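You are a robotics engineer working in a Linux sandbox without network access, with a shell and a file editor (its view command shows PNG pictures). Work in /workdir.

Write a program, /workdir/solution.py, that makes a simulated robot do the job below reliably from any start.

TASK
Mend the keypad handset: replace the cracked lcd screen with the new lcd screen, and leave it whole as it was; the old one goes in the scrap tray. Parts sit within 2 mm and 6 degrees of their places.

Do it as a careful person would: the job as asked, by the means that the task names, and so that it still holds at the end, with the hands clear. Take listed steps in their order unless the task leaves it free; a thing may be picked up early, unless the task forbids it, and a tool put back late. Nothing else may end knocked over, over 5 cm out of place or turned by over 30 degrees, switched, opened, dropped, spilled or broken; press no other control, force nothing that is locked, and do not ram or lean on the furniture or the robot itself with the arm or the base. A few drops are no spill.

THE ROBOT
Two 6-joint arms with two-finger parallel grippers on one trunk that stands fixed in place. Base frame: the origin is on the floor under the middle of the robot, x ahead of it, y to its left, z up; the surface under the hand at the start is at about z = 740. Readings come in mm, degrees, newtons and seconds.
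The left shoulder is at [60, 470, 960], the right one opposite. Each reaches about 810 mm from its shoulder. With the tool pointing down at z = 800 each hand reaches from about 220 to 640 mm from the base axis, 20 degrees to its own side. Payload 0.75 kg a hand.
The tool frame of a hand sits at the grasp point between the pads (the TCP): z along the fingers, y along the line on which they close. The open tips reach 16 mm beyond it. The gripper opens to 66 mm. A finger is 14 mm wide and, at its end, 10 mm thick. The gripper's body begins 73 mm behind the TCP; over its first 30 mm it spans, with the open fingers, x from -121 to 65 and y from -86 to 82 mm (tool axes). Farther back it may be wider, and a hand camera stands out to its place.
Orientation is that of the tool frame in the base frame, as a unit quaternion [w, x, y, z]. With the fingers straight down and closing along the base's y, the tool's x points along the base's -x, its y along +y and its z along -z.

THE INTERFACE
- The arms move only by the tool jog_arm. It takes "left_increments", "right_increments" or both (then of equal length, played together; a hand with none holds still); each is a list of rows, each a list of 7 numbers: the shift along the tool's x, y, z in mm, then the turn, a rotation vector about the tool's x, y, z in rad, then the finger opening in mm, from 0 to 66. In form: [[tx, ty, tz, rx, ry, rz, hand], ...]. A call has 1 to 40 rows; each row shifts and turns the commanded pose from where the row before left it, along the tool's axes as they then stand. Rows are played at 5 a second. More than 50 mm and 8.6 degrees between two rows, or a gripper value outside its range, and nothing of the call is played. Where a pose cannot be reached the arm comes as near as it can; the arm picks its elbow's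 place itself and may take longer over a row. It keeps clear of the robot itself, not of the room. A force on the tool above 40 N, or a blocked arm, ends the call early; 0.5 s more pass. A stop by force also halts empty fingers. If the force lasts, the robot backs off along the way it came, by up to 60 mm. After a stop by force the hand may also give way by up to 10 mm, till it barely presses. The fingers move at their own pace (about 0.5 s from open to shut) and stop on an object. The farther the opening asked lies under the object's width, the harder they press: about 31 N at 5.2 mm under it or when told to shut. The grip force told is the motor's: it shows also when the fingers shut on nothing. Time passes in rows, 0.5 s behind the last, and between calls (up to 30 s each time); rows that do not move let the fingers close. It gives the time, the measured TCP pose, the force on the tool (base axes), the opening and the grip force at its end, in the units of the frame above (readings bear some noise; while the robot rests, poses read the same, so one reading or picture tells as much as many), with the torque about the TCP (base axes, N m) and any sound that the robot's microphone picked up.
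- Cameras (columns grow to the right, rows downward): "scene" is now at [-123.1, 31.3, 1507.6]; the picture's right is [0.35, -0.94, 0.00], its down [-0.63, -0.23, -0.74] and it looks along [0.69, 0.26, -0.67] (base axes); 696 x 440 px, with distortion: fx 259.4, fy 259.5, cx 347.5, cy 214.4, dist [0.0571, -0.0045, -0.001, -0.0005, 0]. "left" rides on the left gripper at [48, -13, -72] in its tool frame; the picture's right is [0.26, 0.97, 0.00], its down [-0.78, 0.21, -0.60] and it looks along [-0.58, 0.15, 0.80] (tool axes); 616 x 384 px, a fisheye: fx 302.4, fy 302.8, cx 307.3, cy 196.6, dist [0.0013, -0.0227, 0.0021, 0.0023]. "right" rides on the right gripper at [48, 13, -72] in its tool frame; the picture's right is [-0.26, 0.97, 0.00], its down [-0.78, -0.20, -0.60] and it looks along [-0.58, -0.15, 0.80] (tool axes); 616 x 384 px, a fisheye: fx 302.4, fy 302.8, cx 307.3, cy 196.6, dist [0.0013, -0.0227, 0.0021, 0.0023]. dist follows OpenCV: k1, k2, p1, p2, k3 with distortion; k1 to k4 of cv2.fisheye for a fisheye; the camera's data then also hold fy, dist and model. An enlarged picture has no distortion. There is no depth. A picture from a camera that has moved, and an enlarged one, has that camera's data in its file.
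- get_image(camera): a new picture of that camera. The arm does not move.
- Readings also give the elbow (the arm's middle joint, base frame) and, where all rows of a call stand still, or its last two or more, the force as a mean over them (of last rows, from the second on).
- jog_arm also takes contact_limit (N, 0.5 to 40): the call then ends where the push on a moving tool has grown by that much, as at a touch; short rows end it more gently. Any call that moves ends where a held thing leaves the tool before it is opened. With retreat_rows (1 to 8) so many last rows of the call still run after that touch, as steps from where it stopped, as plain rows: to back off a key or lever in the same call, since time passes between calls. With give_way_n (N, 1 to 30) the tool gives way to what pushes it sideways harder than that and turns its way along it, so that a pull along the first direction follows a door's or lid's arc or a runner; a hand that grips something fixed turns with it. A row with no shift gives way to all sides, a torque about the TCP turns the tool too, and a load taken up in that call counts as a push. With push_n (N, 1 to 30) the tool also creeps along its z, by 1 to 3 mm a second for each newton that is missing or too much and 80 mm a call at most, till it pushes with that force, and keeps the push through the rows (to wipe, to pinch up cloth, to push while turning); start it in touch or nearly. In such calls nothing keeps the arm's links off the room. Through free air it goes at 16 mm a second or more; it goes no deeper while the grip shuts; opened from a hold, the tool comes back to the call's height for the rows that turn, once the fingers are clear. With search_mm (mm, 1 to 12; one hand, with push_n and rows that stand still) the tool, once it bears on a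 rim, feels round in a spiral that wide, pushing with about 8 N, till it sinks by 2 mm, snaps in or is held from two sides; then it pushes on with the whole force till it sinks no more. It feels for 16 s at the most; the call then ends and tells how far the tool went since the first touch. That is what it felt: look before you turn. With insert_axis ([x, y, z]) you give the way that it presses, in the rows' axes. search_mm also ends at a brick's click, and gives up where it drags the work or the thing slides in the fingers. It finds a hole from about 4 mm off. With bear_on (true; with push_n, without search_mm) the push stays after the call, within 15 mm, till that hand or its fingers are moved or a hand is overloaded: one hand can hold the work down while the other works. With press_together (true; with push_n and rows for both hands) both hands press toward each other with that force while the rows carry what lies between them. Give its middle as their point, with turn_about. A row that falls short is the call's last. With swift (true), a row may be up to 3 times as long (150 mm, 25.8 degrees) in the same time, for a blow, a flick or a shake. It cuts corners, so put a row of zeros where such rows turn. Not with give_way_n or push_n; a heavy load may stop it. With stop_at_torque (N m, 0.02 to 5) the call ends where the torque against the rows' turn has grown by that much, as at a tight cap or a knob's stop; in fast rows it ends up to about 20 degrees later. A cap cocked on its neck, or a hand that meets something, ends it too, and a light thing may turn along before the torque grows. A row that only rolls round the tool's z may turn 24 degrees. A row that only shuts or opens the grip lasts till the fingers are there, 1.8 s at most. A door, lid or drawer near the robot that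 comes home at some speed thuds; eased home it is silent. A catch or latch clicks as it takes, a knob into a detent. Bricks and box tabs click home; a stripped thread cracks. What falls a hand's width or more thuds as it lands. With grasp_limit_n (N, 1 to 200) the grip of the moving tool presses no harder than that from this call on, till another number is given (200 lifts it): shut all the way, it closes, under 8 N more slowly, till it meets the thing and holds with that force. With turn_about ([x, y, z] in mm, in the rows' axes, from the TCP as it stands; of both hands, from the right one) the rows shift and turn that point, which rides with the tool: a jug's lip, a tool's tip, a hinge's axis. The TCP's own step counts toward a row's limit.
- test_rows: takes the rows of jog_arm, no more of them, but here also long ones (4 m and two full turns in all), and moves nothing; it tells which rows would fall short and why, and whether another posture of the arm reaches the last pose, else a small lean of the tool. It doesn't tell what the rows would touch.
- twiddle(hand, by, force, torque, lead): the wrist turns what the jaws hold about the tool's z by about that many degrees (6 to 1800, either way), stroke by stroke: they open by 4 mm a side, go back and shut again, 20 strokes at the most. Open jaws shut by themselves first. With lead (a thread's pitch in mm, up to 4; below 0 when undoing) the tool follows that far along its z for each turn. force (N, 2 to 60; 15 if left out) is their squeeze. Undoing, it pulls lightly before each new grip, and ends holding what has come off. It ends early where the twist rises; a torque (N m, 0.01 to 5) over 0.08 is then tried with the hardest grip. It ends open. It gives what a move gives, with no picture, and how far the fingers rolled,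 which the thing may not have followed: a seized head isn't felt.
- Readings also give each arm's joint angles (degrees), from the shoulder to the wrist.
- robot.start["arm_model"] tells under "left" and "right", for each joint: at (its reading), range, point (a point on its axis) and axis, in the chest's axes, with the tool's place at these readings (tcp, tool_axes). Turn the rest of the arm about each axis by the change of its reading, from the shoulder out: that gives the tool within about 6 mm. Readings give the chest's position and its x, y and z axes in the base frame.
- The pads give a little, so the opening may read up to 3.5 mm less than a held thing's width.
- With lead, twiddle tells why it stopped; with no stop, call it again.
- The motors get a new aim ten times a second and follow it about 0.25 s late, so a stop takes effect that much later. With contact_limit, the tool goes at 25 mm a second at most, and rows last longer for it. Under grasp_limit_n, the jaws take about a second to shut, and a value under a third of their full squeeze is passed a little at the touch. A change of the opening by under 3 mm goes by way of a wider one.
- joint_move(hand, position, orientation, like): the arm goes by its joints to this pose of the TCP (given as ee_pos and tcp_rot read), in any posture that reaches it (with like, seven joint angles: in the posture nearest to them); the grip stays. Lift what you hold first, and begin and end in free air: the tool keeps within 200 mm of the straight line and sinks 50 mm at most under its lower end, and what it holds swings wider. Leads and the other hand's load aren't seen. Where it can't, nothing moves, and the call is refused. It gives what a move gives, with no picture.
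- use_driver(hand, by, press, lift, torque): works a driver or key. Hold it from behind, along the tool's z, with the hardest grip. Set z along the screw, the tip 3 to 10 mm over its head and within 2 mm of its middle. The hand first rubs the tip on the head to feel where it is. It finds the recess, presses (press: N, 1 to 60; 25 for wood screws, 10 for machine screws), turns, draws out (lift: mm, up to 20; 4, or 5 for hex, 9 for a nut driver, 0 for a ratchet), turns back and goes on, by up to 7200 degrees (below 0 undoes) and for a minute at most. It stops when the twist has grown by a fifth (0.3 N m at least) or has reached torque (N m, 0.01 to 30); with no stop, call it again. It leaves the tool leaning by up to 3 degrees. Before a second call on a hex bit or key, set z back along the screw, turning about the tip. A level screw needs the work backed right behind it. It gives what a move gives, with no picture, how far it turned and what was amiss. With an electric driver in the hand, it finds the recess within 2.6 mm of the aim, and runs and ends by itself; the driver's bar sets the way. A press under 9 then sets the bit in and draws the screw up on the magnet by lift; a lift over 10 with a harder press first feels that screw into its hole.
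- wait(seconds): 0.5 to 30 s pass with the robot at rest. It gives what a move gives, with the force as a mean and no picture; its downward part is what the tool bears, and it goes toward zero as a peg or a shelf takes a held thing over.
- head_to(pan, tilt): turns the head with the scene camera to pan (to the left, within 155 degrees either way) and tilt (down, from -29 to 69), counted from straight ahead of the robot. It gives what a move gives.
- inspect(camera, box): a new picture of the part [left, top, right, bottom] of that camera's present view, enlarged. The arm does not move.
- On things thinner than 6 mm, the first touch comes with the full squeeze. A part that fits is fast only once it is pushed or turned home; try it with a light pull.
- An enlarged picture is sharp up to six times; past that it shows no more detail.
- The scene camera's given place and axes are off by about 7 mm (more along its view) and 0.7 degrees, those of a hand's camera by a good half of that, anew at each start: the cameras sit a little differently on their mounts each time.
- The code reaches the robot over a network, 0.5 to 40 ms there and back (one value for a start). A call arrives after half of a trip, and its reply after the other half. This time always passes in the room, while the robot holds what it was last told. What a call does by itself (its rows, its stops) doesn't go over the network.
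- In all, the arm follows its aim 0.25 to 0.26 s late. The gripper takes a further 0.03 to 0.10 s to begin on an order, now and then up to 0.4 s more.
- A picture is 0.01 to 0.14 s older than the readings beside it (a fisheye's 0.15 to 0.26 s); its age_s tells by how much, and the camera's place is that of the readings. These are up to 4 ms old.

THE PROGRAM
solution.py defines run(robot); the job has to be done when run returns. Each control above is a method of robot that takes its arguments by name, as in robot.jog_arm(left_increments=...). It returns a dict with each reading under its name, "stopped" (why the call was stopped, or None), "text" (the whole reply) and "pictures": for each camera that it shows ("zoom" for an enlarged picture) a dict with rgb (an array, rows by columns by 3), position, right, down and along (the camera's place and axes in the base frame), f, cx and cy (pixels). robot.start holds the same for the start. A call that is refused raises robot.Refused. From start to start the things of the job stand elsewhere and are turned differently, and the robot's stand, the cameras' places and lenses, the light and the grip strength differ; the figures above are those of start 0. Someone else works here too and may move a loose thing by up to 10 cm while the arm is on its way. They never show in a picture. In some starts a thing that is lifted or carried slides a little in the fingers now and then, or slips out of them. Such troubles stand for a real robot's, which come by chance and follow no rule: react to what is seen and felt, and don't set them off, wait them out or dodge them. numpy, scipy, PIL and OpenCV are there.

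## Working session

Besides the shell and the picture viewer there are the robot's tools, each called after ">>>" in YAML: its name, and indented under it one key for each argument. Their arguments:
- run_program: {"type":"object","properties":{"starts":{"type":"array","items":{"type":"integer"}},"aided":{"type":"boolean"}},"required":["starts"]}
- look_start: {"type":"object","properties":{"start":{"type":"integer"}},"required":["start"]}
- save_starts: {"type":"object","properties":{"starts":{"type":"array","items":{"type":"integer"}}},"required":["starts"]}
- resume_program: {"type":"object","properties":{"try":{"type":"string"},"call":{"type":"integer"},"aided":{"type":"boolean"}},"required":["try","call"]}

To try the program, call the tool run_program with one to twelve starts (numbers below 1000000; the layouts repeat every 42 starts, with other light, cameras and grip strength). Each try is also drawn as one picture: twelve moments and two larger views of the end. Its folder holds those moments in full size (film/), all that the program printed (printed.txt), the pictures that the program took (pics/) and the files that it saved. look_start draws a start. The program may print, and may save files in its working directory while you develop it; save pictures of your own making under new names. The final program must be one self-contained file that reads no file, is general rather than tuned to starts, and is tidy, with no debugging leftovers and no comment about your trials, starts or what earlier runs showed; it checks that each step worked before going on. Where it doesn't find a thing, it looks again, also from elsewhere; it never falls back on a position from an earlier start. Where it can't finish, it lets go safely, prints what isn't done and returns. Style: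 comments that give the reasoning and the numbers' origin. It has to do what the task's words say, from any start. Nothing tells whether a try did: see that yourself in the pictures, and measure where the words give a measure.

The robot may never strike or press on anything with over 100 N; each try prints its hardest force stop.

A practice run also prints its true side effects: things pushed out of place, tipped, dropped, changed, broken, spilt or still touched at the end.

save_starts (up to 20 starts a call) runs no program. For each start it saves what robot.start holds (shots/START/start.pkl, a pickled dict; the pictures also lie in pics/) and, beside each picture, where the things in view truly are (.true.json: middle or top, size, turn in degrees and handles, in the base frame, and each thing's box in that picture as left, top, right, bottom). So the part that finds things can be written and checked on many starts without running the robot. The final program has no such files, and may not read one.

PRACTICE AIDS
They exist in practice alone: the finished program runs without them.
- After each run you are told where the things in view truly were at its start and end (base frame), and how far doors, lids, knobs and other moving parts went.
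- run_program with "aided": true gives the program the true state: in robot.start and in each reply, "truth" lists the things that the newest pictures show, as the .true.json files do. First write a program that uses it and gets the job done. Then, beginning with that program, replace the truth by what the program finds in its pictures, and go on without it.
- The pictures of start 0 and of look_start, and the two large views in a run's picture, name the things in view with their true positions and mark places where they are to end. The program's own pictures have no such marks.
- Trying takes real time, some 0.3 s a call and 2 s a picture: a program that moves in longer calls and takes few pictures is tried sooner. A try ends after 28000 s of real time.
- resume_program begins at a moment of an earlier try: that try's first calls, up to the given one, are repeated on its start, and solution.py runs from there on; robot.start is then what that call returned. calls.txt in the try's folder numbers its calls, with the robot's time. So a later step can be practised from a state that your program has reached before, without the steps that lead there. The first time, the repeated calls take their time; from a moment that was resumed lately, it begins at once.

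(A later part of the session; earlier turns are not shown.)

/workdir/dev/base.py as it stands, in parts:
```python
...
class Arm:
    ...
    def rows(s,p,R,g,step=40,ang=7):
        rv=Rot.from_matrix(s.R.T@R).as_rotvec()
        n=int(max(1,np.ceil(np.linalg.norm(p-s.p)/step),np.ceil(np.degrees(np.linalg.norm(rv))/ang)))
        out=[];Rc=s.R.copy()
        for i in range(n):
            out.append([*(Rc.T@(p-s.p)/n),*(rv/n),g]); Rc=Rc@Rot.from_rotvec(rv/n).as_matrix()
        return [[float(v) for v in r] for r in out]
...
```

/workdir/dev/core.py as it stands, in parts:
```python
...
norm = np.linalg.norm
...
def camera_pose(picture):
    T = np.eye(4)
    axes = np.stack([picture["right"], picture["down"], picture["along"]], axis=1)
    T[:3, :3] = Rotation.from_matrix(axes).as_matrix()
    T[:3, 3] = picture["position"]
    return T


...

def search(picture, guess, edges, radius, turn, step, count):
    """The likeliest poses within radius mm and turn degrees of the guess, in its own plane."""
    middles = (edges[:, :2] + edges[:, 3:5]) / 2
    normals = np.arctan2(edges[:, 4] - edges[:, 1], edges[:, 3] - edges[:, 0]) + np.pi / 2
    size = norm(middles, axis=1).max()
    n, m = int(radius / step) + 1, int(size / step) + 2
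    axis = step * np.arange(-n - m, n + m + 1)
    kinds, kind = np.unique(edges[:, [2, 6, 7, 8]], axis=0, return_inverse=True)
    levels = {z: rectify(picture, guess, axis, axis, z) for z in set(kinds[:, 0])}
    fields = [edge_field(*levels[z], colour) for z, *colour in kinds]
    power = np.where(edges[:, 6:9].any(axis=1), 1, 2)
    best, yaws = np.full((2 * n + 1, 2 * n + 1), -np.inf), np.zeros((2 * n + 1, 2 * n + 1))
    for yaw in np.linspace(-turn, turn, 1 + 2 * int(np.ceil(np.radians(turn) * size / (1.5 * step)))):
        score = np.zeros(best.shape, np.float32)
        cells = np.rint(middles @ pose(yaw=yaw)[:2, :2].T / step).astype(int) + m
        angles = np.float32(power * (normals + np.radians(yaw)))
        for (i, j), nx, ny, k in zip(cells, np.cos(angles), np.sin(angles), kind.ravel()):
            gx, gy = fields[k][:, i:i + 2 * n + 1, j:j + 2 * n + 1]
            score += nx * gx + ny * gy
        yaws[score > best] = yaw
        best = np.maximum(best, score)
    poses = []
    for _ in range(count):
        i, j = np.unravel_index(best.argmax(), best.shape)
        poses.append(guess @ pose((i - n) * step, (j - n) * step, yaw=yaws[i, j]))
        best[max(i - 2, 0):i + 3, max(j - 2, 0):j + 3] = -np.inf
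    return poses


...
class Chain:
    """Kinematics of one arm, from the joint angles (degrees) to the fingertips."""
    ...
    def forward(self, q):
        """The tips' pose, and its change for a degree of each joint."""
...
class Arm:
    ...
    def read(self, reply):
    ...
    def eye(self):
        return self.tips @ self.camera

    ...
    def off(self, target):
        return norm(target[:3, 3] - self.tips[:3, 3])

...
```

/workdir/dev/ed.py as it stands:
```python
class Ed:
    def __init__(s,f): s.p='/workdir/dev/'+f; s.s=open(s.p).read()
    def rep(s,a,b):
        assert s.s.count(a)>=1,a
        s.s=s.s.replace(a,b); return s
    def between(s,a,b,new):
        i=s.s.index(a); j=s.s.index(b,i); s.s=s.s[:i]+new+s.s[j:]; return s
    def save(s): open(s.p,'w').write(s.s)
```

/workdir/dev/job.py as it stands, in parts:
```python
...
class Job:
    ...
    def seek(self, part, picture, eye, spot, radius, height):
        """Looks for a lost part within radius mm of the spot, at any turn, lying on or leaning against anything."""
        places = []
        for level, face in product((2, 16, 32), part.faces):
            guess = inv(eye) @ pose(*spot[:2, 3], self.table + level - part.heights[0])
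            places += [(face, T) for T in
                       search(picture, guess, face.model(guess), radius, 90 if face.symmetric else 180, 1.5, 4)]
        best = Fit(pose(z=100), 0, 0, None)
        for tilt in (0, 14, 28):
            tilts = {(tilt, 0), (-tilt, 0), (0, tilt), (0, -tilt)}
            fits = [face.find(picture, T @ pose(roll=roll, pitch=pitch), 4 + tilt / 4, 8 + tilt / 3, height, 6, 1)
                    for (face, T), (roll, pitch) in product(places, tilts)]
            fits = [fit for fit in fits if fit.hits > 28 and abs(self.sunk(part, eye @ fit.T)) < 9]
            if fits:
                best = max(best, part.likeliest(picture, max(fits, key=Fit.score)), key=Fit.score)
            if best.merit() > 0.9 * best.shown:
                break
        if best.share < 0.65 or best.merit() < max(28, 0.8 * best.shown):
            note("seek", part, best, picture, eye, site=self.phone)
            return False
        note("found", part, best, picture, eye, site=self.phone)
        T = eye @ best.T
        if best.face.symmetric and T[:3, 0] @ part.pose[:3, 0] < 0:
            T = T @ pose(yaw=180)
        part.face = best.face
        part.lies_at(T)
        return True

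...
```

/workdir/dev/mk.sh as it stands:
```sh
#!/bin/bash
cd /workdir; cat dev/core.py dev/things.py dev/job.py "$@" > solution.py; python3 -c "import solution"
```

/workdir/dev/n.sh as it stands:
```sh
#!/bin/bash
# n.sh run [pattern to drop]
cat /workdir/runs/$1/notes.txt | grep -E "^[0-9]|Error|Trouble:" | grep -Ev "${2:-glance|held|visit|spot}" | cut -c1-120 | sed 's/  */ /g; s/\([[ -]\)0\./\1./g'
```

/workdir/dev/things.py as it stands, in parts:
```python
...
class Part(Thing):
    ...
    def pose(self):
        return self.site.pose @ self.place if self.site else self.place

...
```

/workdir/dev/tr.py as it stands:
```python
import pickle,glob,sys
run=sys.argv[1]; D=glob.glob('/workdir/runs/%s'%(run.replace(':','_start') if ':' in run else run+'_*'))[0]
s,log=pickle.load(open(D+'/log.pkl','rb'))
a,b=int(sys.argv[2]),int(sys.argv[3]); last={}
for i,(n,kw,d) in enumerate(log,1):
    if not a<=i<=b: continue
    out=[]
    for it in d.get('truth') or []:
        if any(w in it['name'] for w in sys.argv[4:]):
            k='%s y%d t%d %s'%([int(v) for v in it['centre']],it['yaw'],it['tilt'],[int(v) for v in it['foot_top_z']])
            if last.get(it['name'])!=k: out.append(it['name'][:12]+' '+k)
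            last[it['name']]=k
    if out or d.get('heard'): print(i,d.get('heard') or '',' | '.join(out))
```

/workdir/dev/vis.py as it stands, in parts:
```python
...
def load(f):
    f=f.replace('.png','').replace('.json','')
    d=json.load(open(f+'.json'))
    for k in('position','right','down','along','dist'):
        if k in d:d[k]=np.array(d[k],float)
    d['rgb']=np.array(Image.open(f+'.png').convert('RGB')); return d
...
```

View /tmp/m.png

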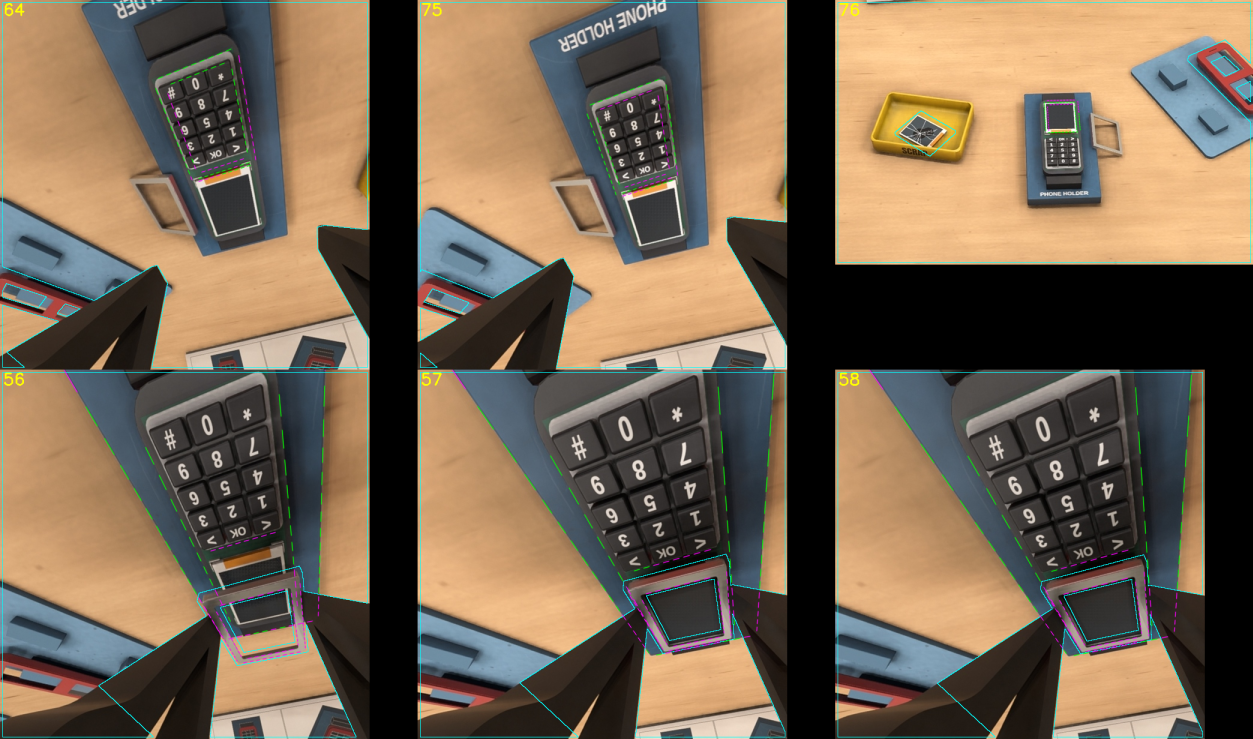

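```bash
cd /workdir; python3 - <<'E'
import sys; sys.path.insert(0,'dev')
from ed import Ed
Ed('core.py').rep('def search(picture, guess, edges, radius, turn, step, count):','def search(picture, guess, edges, radius, turn, step, count, apart=2):').rep('best[max(i - 2, 0):i + 3, max(j - 2, 0):j + 3]','best[max(i - apart, 0):i + apart + 1, max(j - apart, 0):j + apart + 1]').save()
Ed('job.py').rep('else 180, 1.5, 4)]','else 180, 1.5, 5, 10)]').save()
E
(python3 dev/sk.py "o['run']>='04'" > /tmp/a.txt &  python3 dev/sk.py "o['run']<'04'" > /tmp/b.txt; wait); cat /tmp/a.txt /tmp/b.txt
```

```text
miss 042:89 33 crack t180   d114 29/61+-12 11s
miss 042:91 16 bezel t7  vis d97 45/65+5 10s
miss 042:95 65 bezel t31 scene vis d43 65/85+-1 9s
miss 042:95 67 bezel t31 scene vis d174 34/86+5 11s
miss 042:95 78 bezel t28 scene vis d175 34/55+2 9s
40
miss 038:88 39 new s t0 scene vis d6 37/52+-4 5s
miss 038:94 29 new s t0   d122 33/52+0 9s
miss 039:89 8 front t20  vis d104 45/61+1 18s
miss 039:89 58 bezel t22   d38 57/85+-2 12s
miss 039:89 60 bezel t22   d47 53/86+-3 12s
miss 039:89 67 bezel t22   d91 52/86+2 11s
miss 039:91 16 bezel t7  vis d95 44/65+0 11s
miss 039:91 60 bezel t18  vis d131 55/86+-3 10s
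miss 039:91 87 bezel t18  vis d123 61/86+1 17s
63
```

```bash
cd /workdir; python3 - <<'E'
import sys; sys.path.insert(0,'dev')
from ed import Ed
c=Ed('core.py').rep('step, count, apart=2):','step, count, scatter=0):').rep('''    for _ in range(count):
        i, j''','''    for k in range(count):
        apart = 2 + k * scatter
        i, j''').save()
Ed('job.py').rep('else 180, 1.5, 5, 10)]','else 180, 1.5, 6, 4)]').save()
E
(python3 dev/sk.py "o['run']>='04'" > /tmp/a.txt &  python3 dev/sk.py "o['run']<'04'" > /tmp/b.txt; wait); cat /tmp/a.txt /tmp/b.txt
```

```text
miss 042:89 33 crack t180   d114 29/52+0 7s
miss 042:95 65 bezel t31 scene vis d43 65/85+-1 11s
miss 042:95 67 bezel t31 scene vis d174 34/86+5 11s
miss 042:95 78 bezel t28 scene vis d175 34/55+2 15s
40
miss 038:94 29 new s t0   d122 34/52+0 7s
miss 039:89 8 front t20  vis d104 45/61+1 17s
miss 039:89 58 bezel t22   d38 57/85+-2 14s
miss 039:89 60 bezel t22   d47 53/86+-3 14s
miss 039:89 67 bezel t22   d91 58/86+-2 16s
miss 039:91 60 bezel t18  vis d131 55/86+-3 21s
miss 039:91 87 bezel t18  vis d123 61/86+1 20s
63
```

```bash
cd /workdir; sed -i 's/^SEED = .*/SEED = 1/' dev/drop.py; dev/mk.sh dev/hook.py dev/drop.py
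```

```text
(no output)
```

>>> run_program:
  starts: [96,97,98,99,100,101,102,103]
  aided: true

```text
start 96: the program ran to its end; ended at 1045 s after 537 calls; force stops 0; side effects: none; picture: runs/043_start96/film.png
truly, at the start (base frame, mm): new lcd screen middle [362.0, -279.0, 755.0], turned -73.0 degrees; keypad phone middle [415.0, -100.0, 767.0], turned -90.0 degrees; keypad middle [387.0, -100.0, 774.0], turned -90.0 degrees; phone front middle [415.0, -100.0, 772.0], turned -90.0 degrees; cracked lcd screen middle [439.0, -100.0, 772.0], turned -90.0 degrees; scrap top [435.0, 81.0, 744.0], turned -65.0 degrees; spare screen board middle [412.0, -293.0, 750.0], turned -73.0 degrees; phone holder middle [415.0, -100.0, 753.0], turned -90.0 degrees; replacement screen middle [355.0, -583.0, 754.0], turned -90.0 degrees; scrap tray middle [435.0, 81.0, 751.0], turned -65.0 degrees; pressure plate middle [515.0, -583.0, 757.0], turned -90.0 degrees; purple phone middle [355.0, -675.0, 757.0], turned -90.0 degrees; phone board middle [435.0, -675.0, 746.0], turned -90.0 degrees
truly, at the end (base frame, mm): new lcd screen middle [439.0, -100.0, 772.0], turned -90.0 degrees; keypad phone middle [415.0, -100.0, 767.0], turned -90.0 degrees; keypad middle [387.0, -100.0, 774.0], turned -90.0 degrees; screen bezel middle [439.0, -100.0, 773.0], turned -90.0 degrees; phone front middle [415.0, -151.0, 756.0], turned -90.0 degrees; cracked lcd screen middle [433.0, 82.0, 746.0], turned -31.0 degrees; scrap top [435.0, 81.0, 744.0], turned -65.0 degrees; spare screen board middle [412.0, -293.0, 750.0], turned -73.0 degrees; folded blue t-shirt middle [455.0, 496.0, 769.0], turned -89.0 degrees; folded blue t-shirt middle [461.0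, 488.0, 749.0], turned -91.0 degrees; replacement screen middle [355.0, -583.0, 754.0], turned -90.0 degrees; phone holder middle [415.0, -100.0, 753.0], turned -90.0 degrees; scrap tray middle [435.0, 81.0, 751.0], turned -65.0 degrees; pressure plate middle [515.0, -583.0, 757.0], turned -90.0 degrees; purple phone middle [355.0, -675.0, 757.0], turned -90.0 degrees; phone board middle [435.0, -675.0, 746.0], turned -90.0 degrees
Stopped, because the fingers do not get down beside the front.
Not done: seat the front.
calls 537 downs 2 stirs 2 lands 41 ['32   TROUBLE drop (injected)', '78   TROUBLE drop (injected)', '129   TROUBLE the right arm was stopped: stopped in row 10 (right hand): the held thing le', '165   TROUBLE drop (injected)', '244   TROUBLE drop (injected)', '326   TROUBLE drop (injected)', '342   TROUBLE the fingers do not get down beside the front', '355   TROUBLE the fingers do not get down beside the front', '369   TROUBLE the fingers do not get down beside the front', '385   TROUBLE the fingers do not get down beside the front', '399   TROUBLE the fingers do not get down beside the front', '421   TROUBLE the fingers do not get down beside the front', '434   TROUBLE the fingers do not get down beside the front', '450   TROUBLE the fingers do not get down beside the front', '463   TROUBLE the fingers do not get down beside the front', '477   TROUBLE the fingers do not get down beside the front', '490   TROUBLE the fingers do not get down beside the front', '508   TROUBLE the fingers do not get down beside the front', '521   TROUBLE the fingers do not get down beside the front', '534   TROUBLE the fingers do not get down beside the front']

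start 97: the program ran to its end; ended at 1092 s after 369 calls; force stops 0; side effects: none; picture: runs/043_start97/film.png
truly, at the start (base frame, mm): new lcd screen middle [420.0, -256.0, 755.0], turned -105.0 degrees; keypad phone middle [465.0, -100.0, 767.0], turned -90.0 degrees; keypad middle [437.0, -100.0, 774.0], turned -90.0 degrees; phone front middle [465.0, -100.0, 772.0], turned -90.0 degrees; cracked lcd screen middle [489.0, -100.0, 772.0], turned -90.0 degrees; scrap top [475.0, 108.0, 744.0], turned -68.0 degrees; spare screen board middle [456.0, -294.0, 750.0], turned -105.0 degrees; scrap tray middle [475.0, 108.0, 751.0], turned -68.0 degrees; phone holder middle [465.0, -100.0, 753.0], turned -90.0 degrees; replacement screen middle [405.0, -583.0, 754.0], turned -90.0 degrees; pressure plate middle [565.0, -583.0, 757.0], turned -90.0 degrees; purple phone middle [405.0, -675.0, 757.0], turned -90.0 degrees; phone board middle [485.0, -675.0, 746.0], turned -90.0 degrees; foam pad middle [565.0, -675.0, 755.0], turned -90.0 degrees
truly, at the end (base frame, mm): new lcd screen middle [421.0, -253.0, 755.0], turned -105.0 degrees; keypad phone middle [465.0, -100.0, 767.0], turned -90.0 degrees; keypad middle [437.0, -100.0, 774.0], turned -90.0 degrees; screen bezel middle [493.0, -174.0, 742.0], turned -96.0 degrees; phone front middle [448.0, -329.0, 757.0], turned -105.0 degrees; cracked lcd screen middle [489.0, -100.0, 772.0], turned -90.0 degrees; scrap top [475.0, 108.0, 744.0], turned -68.0 degrees; spare screen board middle [457.0, -291.0, 750.0], turned -105.0 degrees; folded blue t-shirt middle [505.0, 496.0, 769.0], turned -89.0 degrees; folded blue t-shirt middle [511.0, 488.0, 749.0], turned -91.0 degrees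; replacement screen middle [405.0, -583.0, 754.0], turned -90.0 degrees; scrap tray middle [475.0, 108.0, 751.0], turned -68.0 degrees; phone holder middle [465.0, -100.0, 753.0], turned -90.0 degrees; purple phone middle [405.0, -675.0, 757.0], turned -90.0 degrees; pressure plate middle [565.0, -583.0, 757.0], turned -90.0 degrees
Stopped, because the hand's camera does not find the bezel.
Not done: park the bezel.
Not done: scrap the cracked screen.
Not done: seat the new screen.
Not done: seat the bezel.
Not done: seat the front.
calls 369 downs 0 stirs 0 lands 5 ['34   TROUBLE drop (injected)', '88   TROUBLE drop (injected)', "110   TROUBLE the hand's camera does not find the bezel", "129   TROUBLE the hand's camera does not find the bezel", "148   TROUBLE the hand's camera does not find the bezel", "170   TROUBLE the hand's camera does not find the bezel", "189   TROUBLE the hand's camera does not find the bezel", "208   TROUBLE the hand's camera does not find the bezel", "227   TROUBLE the hand's camera does not find the bezel", "249   TROUBLE the hand's camera does not find the bezel", "268   TROUBLE the hand's camera does not find the bezel", "287   TROUBLE the hand's camera does not find the bezel", "306   TROUBLE the hand's camera does not find the bezel", "328   TROUBLE the hand's camera does not find the bezel", "347   TROUBLE the hand's camera does not find the bezel", "366   TROUBLE the hand's camera does not find the bezel"]

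start 98: the program ran to its end; ended at 717 s after 353 calls; force stops 0; side effects: none; picture: runs/043_start98/film.png
truly, at the start (base frame, mm): new lcd screen middle [329.0, -144.0, 755.0], turned -75.0 degrees; keypad middle [387.0, 0.0, 774.0], turned -90.0 degrees; phone front middle [415.0, 0.0, 772.0], turned -90.0 degrees; cracked lcd screen middle [439.0, 0.0, 772.0], turned -90.0 degrees; scrap top [397.0, 145.0, 744.0], turned -63.0 degrees; spare screen board middle [379.0, -160.0, 750.0], turned -75.0 degrees; phone holder middle [415.0, 0.0, 753.0], turned -90.0 degrees; scrap tray middle [397.0, 145.0, 751.0], turned -63.0 degrees; keypad phone leaflet middle [669.0, 58.0, 873.0], turned -75.0 degrees; replacement screen middle [355.0, -483.0, 754.0], turned -90.0 degrees
truly, at the end (base frame, mm): new lcd screen middle [439.0, 0.0, 772.0], turned -90.0 degrees; keypad phone middle [415.0, 0.0, 767.0], turned -90.0 degrees; keypad middle [387.0, 0.0, 774.0], turned -90.0 degrees; screen bezel middle [439.0, 0.0, 773.0], turned 91.0 degrees; phone front middle [415.0, 0.0, 772.0], turned -90.0 degrees; cracked lcd screen middle [398.0, 144.0, 746.0], turned 138.0 degrees; scrap top [397.0, 146.0, 744.0], turned -63.0 degrees; replacement screen middle [355.0, -483.0, 754.0], turned -90.0 degrees; spare screen board middle [379.0, -160.0, 750.0], turned -75.0 degrees; scrap tray middle [397.0, 146.0, 751.0], turned -63.0 degrees; purple phone middle [355.0, -575.0, 757.0], turned -90.0 degrees; pressure plate middle [515.0, -483.0, 757.0], turned -90.0 degrees; phone board middle [435.0, -575.0, 746.0], turned -90.0 degrees; folded blue t-shirt middle [455.0, 596.0, 769.0], turned -89.0 degrees; folded blue t-shirt middle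 [461.0, 588.0, 749.0], turned -91.0 degrees; foam pad middle [515.0, -575.0, 755.0], turned -90.0 degrees
calls 353 downs 3 stirs 2 lands 21 ['56   TROUBLE drop (injected)', '112   TROUBLE drop (injected)', '173   TROUBLE drop (injected)', '222   TROUBLE drop (injected)', '309   TROUBLE drop (injected)']

start 99: the program ran to its end; ended at 690 s after 375 calls; force stops 0; side effects: none; picture: runs/043_start99/film.png
truly, at the start (base frame, mm): new lcd screen middle [311.0, -229.0, 755.0], turned -92.0 degrees; keypad phone middle [365.0, -50.0, 767.0], turned -90.0 degrees; keypad middle [337.0, -50.0, 774.0], turned -90.0 degrees; screen bezel middle [389.0, -50.0, 773.0], turned -90.0 degrees; phone front middle [365.0, -50.0, 772.0], turned -90.0 degrees; cracked lcd screen middle [389.0, -50.0, 772.0], turned -90.0 degrees; scrap top [356.0, 127.0, 744.0], turned -119.0 degrees; spare screen board middle [355.0, -259.0, 750.0], turned -92.0 degrees; scrap tray middle [356.0, 127.0, 751.0], turned -119.0 degrees; phone holder middle [365.0, -50.0, 753.0], turned -90.0 degrees; pressure plate middle [465.0, -533.0, 757.0], turned -90.0 degrees; keypad phone leaflet middle [729.0, -103.0, 873.0], turned -101.0 degrees; replacement screen middle [305.0, -533.0, 754.0], turned -90.0 degrees; foam pad middle [465.0, -625.0, 755.0], turned -90.0 degrees; phone board middle [385.0, -625.0, 746.0], turned -90.0 degrees
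truly, at the end (base frame, mm): new lcd screen middle [389.0, -50.0, 772.0], turned -90.0 degrees; keypad phone middle [365.0, -50.0, 767.0], turned -90.0 degrees; keypad middle [337.0, -50.0, 774.0], turned -90.0 degrees; screen bezel middle [311.0, -151.0, 742.0], turned -1.0 degrees; phone front middle [354.0, -299.0, 757.0], turned -93.0 degrees; cracked lcd screen middle [357.0, 130.0, 746.0], turned -138.0 degrees; scrap top [355.0, 129.0, 744.0], turned -119.0 degrees; spare screen board middle [355.0, -264.0, 750.0], turned -94.0 degrees; replacement screen middle [305.0, -533.0, 754.0], turned -90.0 degrees; folded blue t-shirt middle [405.0, 546.0, 769.0], turned -89.0 degrees; folded blue t-shirt middle [411.0, 538.0, 749.0], turned -91.0 degrees; scrap tray middle [355.0, 129.0, 751.0], turned -119.0 degrees; pressure plate middle [465.0, -533.0, 757.0], turned -90.0 degrees; phone holder middle [365.0, -50.0, 753.0], turned -90.0 degrees; purple phone middle [305.0, -625.0, 757.0], turned -90.0 degrees; phone board middle [385.0, -625.0, 746.0], turned -90.0 degrees
Stopped, because there is no room to turn the bezel over.
Not done: seat the bezel.
Not done: seat the front.
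calls 375 downs 1 stirs 0 lands 32 ['59   TROUBLE drop (injected)', '88   TROUBLE drop (injected)', '149   TROUBLE drop (injected)', '196   TROUBLE the fingers do not get down beside the bezel', '210   TROUBLE the fingers do not get down beside the bezel', '244   TROUBLE drop (injected)', '261   TROUBLE there is no room to turn the bezel over', '290   TROUBLE there is no room to turn the bezel over', '292   TROUBLE there is no room to turn the bezel over', '294   TROUBLE there is no room to turn the bezel over', '296   TROUBLE there is no room to turn the bezel over', '324   TROUBLE there is no room to turn the bezel over', '326   TROUBLE there is no room to turn the bezel over', '328   TROUBLE there is no room to turn the bezel over', '330   TROUBLE there is no room to turn the bezel over', '357   TROUBLE there is no room to turn the bezel over', '359   TROUBLE there is no room to turn the bezel over', '361   TROUBLE there is no room to turn the bezel over']

start 100: the program ran to its end; ended at 983 s after 477 calls; force stops 0; side effects: none; picture: runs/043_start100/film.png
truly, at the start (base frame, mm): new lcd screen middle [320.0, -89.0, 755.0], turned -106.0 degrees; keypad phone middle [415.0, 50.0, 767.0], turned -90.0 degrees; keypad middle [387.0, 50.0, 774.0], turned -90.0 degrees; phone front middle [415.0, 50.0, 772.0], turned -90.0 degrees; cracked lcd screen middle [439.0, 50.0, 772.0], turned -90.0 degrees; scrap top [375.0, 229.0, 744.0], turned -85.0 degrees; scrap tray middle [375.0, 229.0, 751.0], turned -85.0 degrees; spare screen board middle [354.0, -128.0, 750.0], turned -106.0 degrees; phone holder middle [415.0, 50.0, 753.0], turned -90.0 degrees
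truly, at the end (base frame, mm): new lcd screen middle [439.0, 50.0, 772.0], turned -90.0 degrees; keypad phone middle [415.0, 50.0, 767.0], turned -90.0 degrees; keypad middle [387.0, 50.0, 774.0], turned -90.0 degrees; screen bezel middle [439.0, 50.0, 773.0], turned -90.0 degrees; phone front middle [415.0, 50.0, 772.0], turned -90.0 degrees; cracked lcd screen middle [375.0, 230.0, 746.0], turned -125.0 degrees; scrap top [375.0, 229.0, 744.0], turned -85.0 degrees; replacement screen middle [355.0, -433.0, 754.0], turned -90.0 degrees; scrap tray middle [375.0, 229.0, 751.0], turned -85.0 degrees; purple phone middle [355.0, -525.0, 757.0], turned -90.0 degrees; spare screen board middle [354.0, -129.0, 750.0], turned -106.0 degrees; pressure plate middle [515.0, -433.0, 757.0], turned -90.0 degrees; phone board middle [435.0, -525.0, 746.0], turned -90.0 degrees; foam pad middle [515.0, -525.0, 755.0], turned -90.0 degrees; bed pad middle [355.0, -617.0, 755.0], turned -90.0 degrees; phone holder middle [415.0, 50.0, 753.0], turned -90.0 degrees
calls 477 downs 3 stirs 2 lands 40 ['34   TROUBLE drop (injected)', '86   TROUBLE drop (injected)', '128   TROUBLE drop (injected)', '188   TROUBLE drop (injected)', '261   TROUBLE the left arm was stopped: stopped in row 4 (left hand): the held thing left ', '289   TROUBLE the left arm was stopped: stopped in row 6 (left hand): the held thing left ', '319   TROUBLE the left arm was stopped: stopped in row 5 (left hand): the held thing left ', '348   TROUBLE drop (injected)', '438   TROUBLE the right arm was stopped: stopped in row 15 (right hand): the held thing le']

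start 101: the program ran to its end; ended at 716 s after 382 calls; force stops 0; side effects: none; picture: runs/043_start101/film.png
truly, at the start (base frame, mm): new lcd screen middle [439.0, -264.0, 755.0], turned -115.0 degrees; keypad middle [487.0, -150.0, 774.0], turned -90.0 degrees; phone front middle [515.0, -150.0, 772.0], turned -90.0 degrees; cracked lcd screen middle [539.0, -150.0, 772.0], turned -90.0 degrees; scrap top [478.0, 20.0, 744.0], turned -77.0 degrees; scrap tray middle [478.0, 20.0, 751.0], turned -77.0 degrees; phone holder middle [515.0, -150.0, 753.0], turned -90.0 degrees; spare screen board middle [467.0, -308.0, 750.0], turned -115.0 degrees
truly, at the end (base frame, mm): new lcd screen middle [539.0, -150.0, 772.0], turned -90.0 degrees; keypad phone middle [515.0, -150.0, 767.0], turned -90.0 degrees; keypad middle [487.0, -150.0, 774.0], turned -90.0 degrees; screen bezel middle [539.0, -150.0, 773.0], turned -90.0 degrees; phone front middle [515.0, -150.0, 772.0], turned -90.0 degrees; cracked lcd screen middle [472.0, 17.0, 746.0], turned 50.0 degrees; scrap top [478.0, 20.0, 744.0], turned -77.0 degrees; spare screen board middle [467.0, -308.0, 750.0], turned -115.0 degrees; folded blue t-shirt middle [555.0, 446.0, 769.0], turned -89.0 degrees; folded blue t-shirt middle [561.0, 438.0, 749.0], turned -91.0 degrees; phone holder middle [515.0, -150.0, 753.0], turned -90.0 degrees; replacement screen middle [455.0, -633.0, 754.0], turned -90.0 degrees; scrap tray middle [478.0, 20.0, 751.0], turned -77.0 degrees
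calls 382 downs 5 stirs 5 lands 34 ['78   TROUBLE drop (injected)', '123   TROUBLE drop (injected)', '201   TROUBLE drop (injected)', '222   TROUBLE the right arm was stopped: stopped in row 5 (right hand): the held thing lef', '272   TROUBLE the right arm was stopped: stopped in row 6 (right hand): the held thing lef']

start 102: the program ran to its end; ended at 1202 s after 399 calls; force stops 0; side effects: none; picture: runs/043_start102/film.png
truly, at the start (base frame, mm): new lcd screen middle [354.0, -256.0, 755.0], turned -94.0 degrees; keypad phone middle [415.0, -150.0, 767.0], turned -90.0 degrees; keypad middle [387.0, -150.0, 774.0], turned -90.0 degrees; phone front middle [415.0, -150.0, 772.0], turned -90.0 degrees; cracked lcd screen middle [439.0, -150.0, 772.0], turned -90.0 degrees; scrap top [382.0, 11.0, 744.0], turned -125.0 degrees; scrap tray middle [382.0, 11.0, 751.0], turned -125.0 degrees; phone holder middle [415.0, -150.0, 753.0], turned -90.0 degrees; spare screen board middle [396.0, -287.0, 750.0], turned -94.0 degrees; replacement screen middle [355.0, -633.0, 754.0], turned -90.0 degrees; keypad phone leaflet middle [682.0, -212.0, 873.0], turned -74.0 degrees; pressure plate middle [515.0, -633.0, 757.0], turned -90.0 degrees
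truly, at the end (base frame, mm): new lcd screen middle [417.0, -227.0, 752.0], turned -106.0 degrees; keypad phone middle [415.0, -150.0, 767.0], turned -90.0 degrees; keypad middle [387.0, -150.0, 774.0], turned -90.0 degrees; screen bezel middle [440.0, -209.0, 753.0], turned -91.0 degrees; phone front middle [396.0, -326.0, 757.0], turned -94.0 degrees; cracked lcd screen middle [377.0, -5.0, 746.0], turned -14.0 degrees; scrap top [382.0, 11.0, 744.0], turned -125.0 degrees; spare screen board middle [396.0, -287.0, 750.0], turned -94.0 degrees; folded blue t-shirt middle [455.0, 446.0, 769.0], turned -89.0 degrees; folded blue t-shirt middle [461.0, 438.0, 749.0], turned -91.0 degrees; phone holder middle [415.0, -150.0, 753.0], turned -90.0 degrees; replacement screen middle [355.0, -633.0, 754.0], turned -90.0 degrees; scrap tray middle [382.0, 11.0, 751.0], turned -125.0 degrees; keypad phone leaflet middle [682.0, -212.0, 873.0], turned -74.0 degrees; pressure plate middle [515.0, -633.0, 757.0], turned -90.0 degrees
Stopped, because the hand's camera does not find the new screen.
Not done: seat the new screen.
Not done: seat the bezel.
Not done: seat the front.
calls 399 downs 0 stirs 0 lands 5 ['53   TROUBLE drop (injected)', '77   TROUBLE drop (injected)', '118   TROUBLE drop (injected)', "140   TROUBLE the hand's camera does not find the new screen", "159   TROUBLE the hand's camera does not find the new screen", "178   TROUBLE the hand's camera does not find the new screen", "200   TROUBLE the hand's camera does not find the new screen", "219   TROUBLE the hand's camera does not find the new screen", "238   TROUBLE the hand's camera does not find the new screen", "257   TROUBLE the hand's camera does not find the new screen", "279   TROUBLE the hand's camera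 does not find the new screen", "298   TROUBLE the hand's camera does not find the new screen", "317   TROUBLE the hand's camera does not find the new screen", "336   TROUBLE the hand's camera does not find the new screen", "358   TROUBLE the hand's camera does not find the new screen", "377   TROUBLE the hand's camera does not find the new screen", "396   TROUBLE the hand's camera does not find the new screen"]

start 103: the program ran to its end; ended at 608 s after 323 calls; force stops 0; side effects: none; picture: runs/043_start103/film.png
truly, at the start (base frame, mm): new lcd screen middle [351.0, -235.0, 755.0], turned -118.0 degrees; keypad phone middle [415.0, -100.0, 767.0], turned -90.0 degrees; keypad middle [387.0, -100.0, 774.0], turned -90.0 degrees; phone front middle [415.0, -100.0, 772.0], turned -90.0 degrees; cracked lcd screen middle [439.0, -100.0, 772.0], turned -90.0 degrees; scrap top [396.0, 41.0, 744.0], turned -118.0 degrees; scrap tray middle [396.0, 41.0, 751.0], turned -118.0 degrees; spare screen board middle [377.0, -281.0, 750.0], turned -118.0 degrees; phone holder middle [415.0, -100.0, 753.0], turned -90.0 degrees; keypad phone leaflet middle [711.0, -135.0, 873.0], turned -95.0 degrees; pressure plate middle [515.0, -583.0, 757.0], turned -90.0 degrees; replacement screen middle [355.0, -583.0, 754.0], turned -90.0 degrees
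truly, at the end (base frame, mm): new lcd screen middle [439.0, -100.0, 772.0], turned -90.0 degrees; keypad phone middle [415.0, -100.0, 767.0], turned -90.0 degrees; keypad middle [387.0, -100.0, 774.0], turned -90.0 degrees; screen bezel middle [439.0, -100.0, 773.0], turned -90.0 degrees; phone front middle [415.0, -100.0, 772.0], turned -90.0 degrees; cracked lcd screen middle [398.0, 19.0, 746.0], turned -24.0 degrees; scrap top [396.0, 41.0, 744.0], turned -118.0 degrees; spare screen board middle [377.0, -281.0, 750.0], turned -118.0 degrees; folded blue t-shirt middle [455.0, 496.0, 769.0], turned -89.0 degrees; folded blue t-shirt middle [461.0, 488.0, 749.0], turned -91.0 degrees; replacement screen middle [355.0, -583.0, 754.0], turned -90.0 degrees; phone holder middle [415.0, -100.0, 753.0], turned -90.0 degrees; scrap tray middle [396.0, 41.0, 751.0], turned -118.0 degrees; pressure plate middle [515.0, -583.0, 757.0], turned -90.0 degrees; purple phone middle [355.0, -675.0, 757.0], turned -90.0 degrees; phone board middle [435.0, -675.0, 746.0], turned -90.0 degrees
calls 323 downs 3 stirs 2 lands 22 ['84   TROUBLE drop (injected)', '125   TROUBLE drop (injected)', '229   TROUBLE drop (injected)', '282   TROUBLE drop (injected)']
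```

```bash
cd /workdir; N="glance|held|visit|spot| land |site"; echo 96; dev/n.sh 043_start96 "$N" | awk '$1>=326 && $1<=370' | cut -c1-100; python3 dev/tr.py 043:96 324 540 front | head; echo 97; dev/n.sh 043_start97 "$N" | awk '$1>=88 && $1<=112' | cut -c1-100; echo 102;  dev/n.sh 043_start102 "$N" | awk '$1>=118 && $1<=142' | cut -c1-100
```

```text
96
326 TROUBLE drop (injected)
326 ===== seat front
332 k75 found front 87/93+22 [1.11 -53.89 -16.75 28.90 .12 -.21]
332 chose right (0, 0) -2 [5.40 .00] True 46
334 k76 lying front 60/60+23 [4.50 -51.24 -15.38 28.54 1.52 -.53]
334 chose right (0, 0) 0 [3.80 .00] True 14
337 k77 lying front 43/43+15 [5.12 -50.97 -15.10 29.04 1.20 -.37]
340 k78 lying front 36/43+18 [5.24 -50.94 -15.22 29.10 1.23 -.47]
340 beside [-.01 -.21 2.75]
342 k79 lying front 35/43+17 [5.37 -50.85 -15.38 28.82 1.21 -.37]
342 beside [1.09 -.42 3.24]
342 TROUBLE the fingers do not get down beside the front
342 ===== seat front
345 chose right (0, -10) -4 [4.60 .00] True 42
347 k80 lying front 57/57+25 [3.90 -52.44 -15.75 28.26 1.55 -.29]
347 chose right (0, -10) -8 [4.80 .00] True 25
350 k81 lying front 45/46+15 [4.91 -51.45 -15.43 28.57 1.16 -.24]
353 k82 lying front 43/46+15 [5.23 -51.40 -15.41 28.55 1.20 -.25]
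353 beside [-.63 -.43 3.27]
355 k83 lying front 45/46+16 [5.22 -51.69 -15.32 28.64 1.17 -.27]
355 beside [-.33 .26 2.75]
355 TROUBLE the fingers do not get down beside the front
355 ===== seat front
358 chose right (0, 10) 0 [4.30 .00] True 49
361 k84 lying front 51/51+23 [3.90 -50.55 -15.18 28.39 1.53 -.60]
361 chose right (0, 10) 2 [3.70 .00] True 49
364 k85 lying front 41/41+16 [5.03 -50.47 -15.28 28.89 1.20 -.44]
367 k86 lying front 37/41+16 [4.97 -50.48 -14.98 29.02 1.27 -.42]
367 beside [.54 .19 2.58]
369 k87 lying front 37/41+14 [5.05 -50.48 -15.05 29.08 1.24 -.44]
369 beside [.47 -.02 2.78]
369 TROUBLE the fingers do not get down beside the front
369 ===== seat front
324  phone front [426, -327, 798] y-73 t0 [793, 802]
325  phone front [415, -150, 756] y-90 t30 [740, 772]
326  phone front [415, -151, 756] y-90 t29 [740, 772]
97
88 TROUBLE drop (injected)
88 ===== park bezel
94 k24 found bezel 55/55+21 [20.64 -74.78 -31.41 -.42 .60 -5.71]
94 chose right (90, 0) 4 [1.60 3.10] False 60
96 k25 lying bezel 64/64+28 [22.56 -80.24 -32.26 -5.56 .76 -5.61]
96 chose right (0, 0) 4 [1.60 .00] True 28
98 k26 lying bezel 64/64+12 [25.36 -74.67 -29.89 -.13 .29 -6.19]
98 chose right (90, 0) 4 [1.60 3.10] False 60
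100 k27 lying bezel 64/64+29 [22.12 -80.22 -32.57 -5.48 .81 -5.62]
100 chose right (0, 0) 4 [1.60 .00] True 28
102 k28 lying bezel 64/64+17 [25.32 -74.70 -29.54 -.07 .31 -6.23]
102 chose right (90, 0) 4 [1.60 3.10] False 60
104 k29 lying bezel 64/64+28 [22.26 -80.57 -32.31 -5.55 .72 -5.64]
104 chose right (0, 0) 4 [1.60 .00] True 28
106 k30 lying bezel 65/65+13 [25.47 -74.64 -29.56 .04 .35 -6.26]
106 chose right (90, 0) 4 [1.60 3.10] False 60
108 k31 lying bezel 64/64+28 [22.29 -80.45 -32.63 -5.54 .75 -5.59]
108 chose right (0, 0) 4 [1.60 .00] True 28
110 k32 lying bezel 65/65+14 [25.56 -74.37 -29.90 -.00 .27 -6.14]
110 TROUBLE the hand's camera does not find the bezel
110 ===== park bezel
102
118 TROUBLE drop (injected)
118 ===== seat new screen
124 k28 found new screen 42/51+6 [2.02 -73.35 -18.17 14.21 -.44 -17.72]
124 chose right (0, -10) 4 [.80 .00] True 10
126 k29 lying new screen 61/61+6 [-2.17 -77.18 -19.30 18.51 -2.66 -15.05]
126 chose right (90, 0) 4 [.70 3.10] False 60
128 k30 lying new screen 63/68+6 [-5.19 -90.98 -22.80 9.83 -5.18 -16.27]
128 chose right (0, 0) 8 [1.00 .00] True 4
130 k31 lying new screen 61/61+6 [-5.84 -71.35 -16.17 19.10 -1.79 -14.59]
130 chose right (90, 0) 4 [.70 3.10] False 60
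132 k32 lying new screen 66/68+6 [-5.32 -91.26 -22.39 9.70 -5.15 -16.21]
132 chose right (0, 0) 6 [.80 .00] True 2
134 k33 lying new screen 61/61+6 [-4.40 -72.92 -16.70 18.90 -2.14 -14.75]
134 chose right (90, 0) 4 [.70 3.10] False 60
136 k34 lying new screen 66/68+6 [-4.80 -90.88 -21.91 9.86 -5.22 -16.30]
136 chose right (0, 0) 4 [.70 .00] True 0
138 k35 lying new screen 61/61+6 [-3.94 -74.70 -17.21 18.66 -2.29 -14.96]
138 chose right (90, 0) 4 [.70 3.10] False 60
140 k36 lying new screen 66/68+6 [-5.17 -91.36 -22.42 9.76 -5.16 -16.27]
140 TROUBLE the hand's camera does not find the new screen
140 ===== seat new screen
```

```bash
cd /workdir; cat > dev/tw.py <<'E'
exec(open('/workdir/dev/off.py').read())
import re
N={'front':'phone front','bezel':'screen bezel','cracked screen':'cracked lcd screen','new screen':'new lcd screen'}
tot={}
for D in sorted(glob.glob('/workdir/runs/04[23]_*')):
    s,log=pickle.load(open(D+'/log.pkl','rb')); st=pickle.load(open(D+'/st.pkl','rb'))
    ch=Chain(s['arm_model']['right'],np.array(s['chest position'])); rows=[]
    for l in open(D+'/notes.txt'):
        m=re.match(r'(\d+) k(\d+) (lying|site|glance) (.*?) (\d+)/(\d+)\+(-?\d+)',l)
        if not m: continue
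        c,k,what,name=int(m[1]),int(m[2]),m[3],m[4]
        if int(m[5])<.85*int(m[6]) or int(m[5])<45: continue
        if what=='lying':
            if name not in N: continue
            t=next((t for _,_,e in log[:c][::-1] for t in e.get('truth') or [] if t['name']==N[name]),None)
            if not t or t['tilt']>0.6: continue
        elif name!='phone holder': continue
        if log[c-1][1].get('camera')!='right': continue
        d=pickle.load(open(D+'/k%03d.pkl'%k,'rb')); T=next(f[2] for f in d['fits'] if f[1]==name)
        q=[x for x in st if x[0]<=c and x[1]=='right'][-1][2]
        rows.append((q,camera_pose(d['pic'])[:3,:3]@T[:3,2],what!='lying'))
    ref=[r for r in rows if r[2]][:3]
    def frames(q):
        q0=q.copy(); q0[5]=0
        return {'tool':ch.forward(q)[0][:3,:3],'forearm':ch.forward(q0)[0][:3,:3],'world':np.eye(3),'azimuth':pose(yaw=np.degrees(np.arctan2(*(ch.forward(q)[0][:2,3]-ch.shoulder[:2])[::-1])))[:3,:3]}
    out={}
    for h in ('tool','forearm','world','azimuth'):
        e=np.mean([frames(q)[h].T@np.cross(u,[0,0,1]) for q,u,_ in ref],0)
        out[h]=np.array([(np.degrees(norm((np.cross(u,[0,0,1])-frames(q)[h]@e)[:2])),abs(q[5]-ref[0][0][5]),ph) for q,u,ph in rows]); tot.setdefault(h,[]).append(out[h])
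    print(D[-11:],'%.1f'%np.degrees(norm(e)),len(rows),{h:'%.1f'%v[:,0].max() for h,v in out.items()})
for h,v in tot.items():
    v=np.vstack(v); print(h,[('%d:%.2f'%(m.sum(),np.sqrt((v[m,0]**2).mean()))) for m in [v[:,2]==1]+[(v[:,1]>=a)&(v[:,1]<b)&(v[:,2]==0) for a,b in ((0,15),(15,35),(35,60),(60,400))]])
E
python3 dev/tw.py
```

```text
042_start85 2.7 28 {'tool': '4.6', 'forearm': '1.4', 'world': '2.1', 'azimuth': '1.4'}
042_start87 1.8 46 {'tool': '1.1', 'forearm': '0.7', 'world': '1.1', 'azimuth': '0.7'}
042_start89 0.9 36 {'tool': '2.3', 'forearm': '0.9', 'world': '1.0', 'azimuth': '0.9'}
042_start91 3.0 33 {'tool': '3.1', 'forearm': '1.5', 'world': '1.4', 'azimuth': '1.5'}
042_start93 0.7 37 {'tool': '1.4', 'forearm': '1.3', 'world': '1.5', 'azimuth': '1.4'}
042_start95 2.3 51 {'tool': '4.8', 'forearm': '0.9', 'world': '1.4', 'azimuth': '1.1'}
43_start100 2.0 28 {'tool': '1.4', 'forearm': '1.0', 'world': '1.6', 'azimuth': '1.2'}
43_start101 3.4 43 {'tool': '5.3', 'forearm': '1.4', 'world': '2.0', 'azimuth': '1.3'}
43_start102 4.7 20 {'tool': '0.9', 'forearm': '1.0', 'world': '0.9', 'azimuth': '1.2'}
43_start103 1.7 47 {'tool': '1.8', 'forearm': '1.0', 'world': '1.9', 'azimuth': '1.0'}
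043_start96 1.3 51 {'tool': '1.2', 'forearm': '1.3', 'world': '1.1', 'azimuth': '1.2'}
043_start97 3.6 130 {'tool': '5.8', 'forearm': '1.0', 'world': '1.4', 'azimuth': '0.8'}
043_start98 1.6 29 {'tool': '1.2', 'forearm': '0.8', 'world': '1.3', 'azimuth': '0.9'}
043_start99 3.9 31 {'tool': '3.1', 'forearm': '2.8', 'world': '3.2', 'azimuth': '2.7'}
tool ['217:0.20', '193:0.51', '74:0.89', '28:1.07', '98:4.65']
forearm ['217:0.21', '193:0.47', '74:0.50', '28:0.49', '98:0.80']
world ['217:0.20', '193:0.65', '74:0.66', '28:0.67', '98:0.93']
azimuth ['217:0.22', '193:0.46', '74:0.51', '28:0.61', '98:0.73']
```

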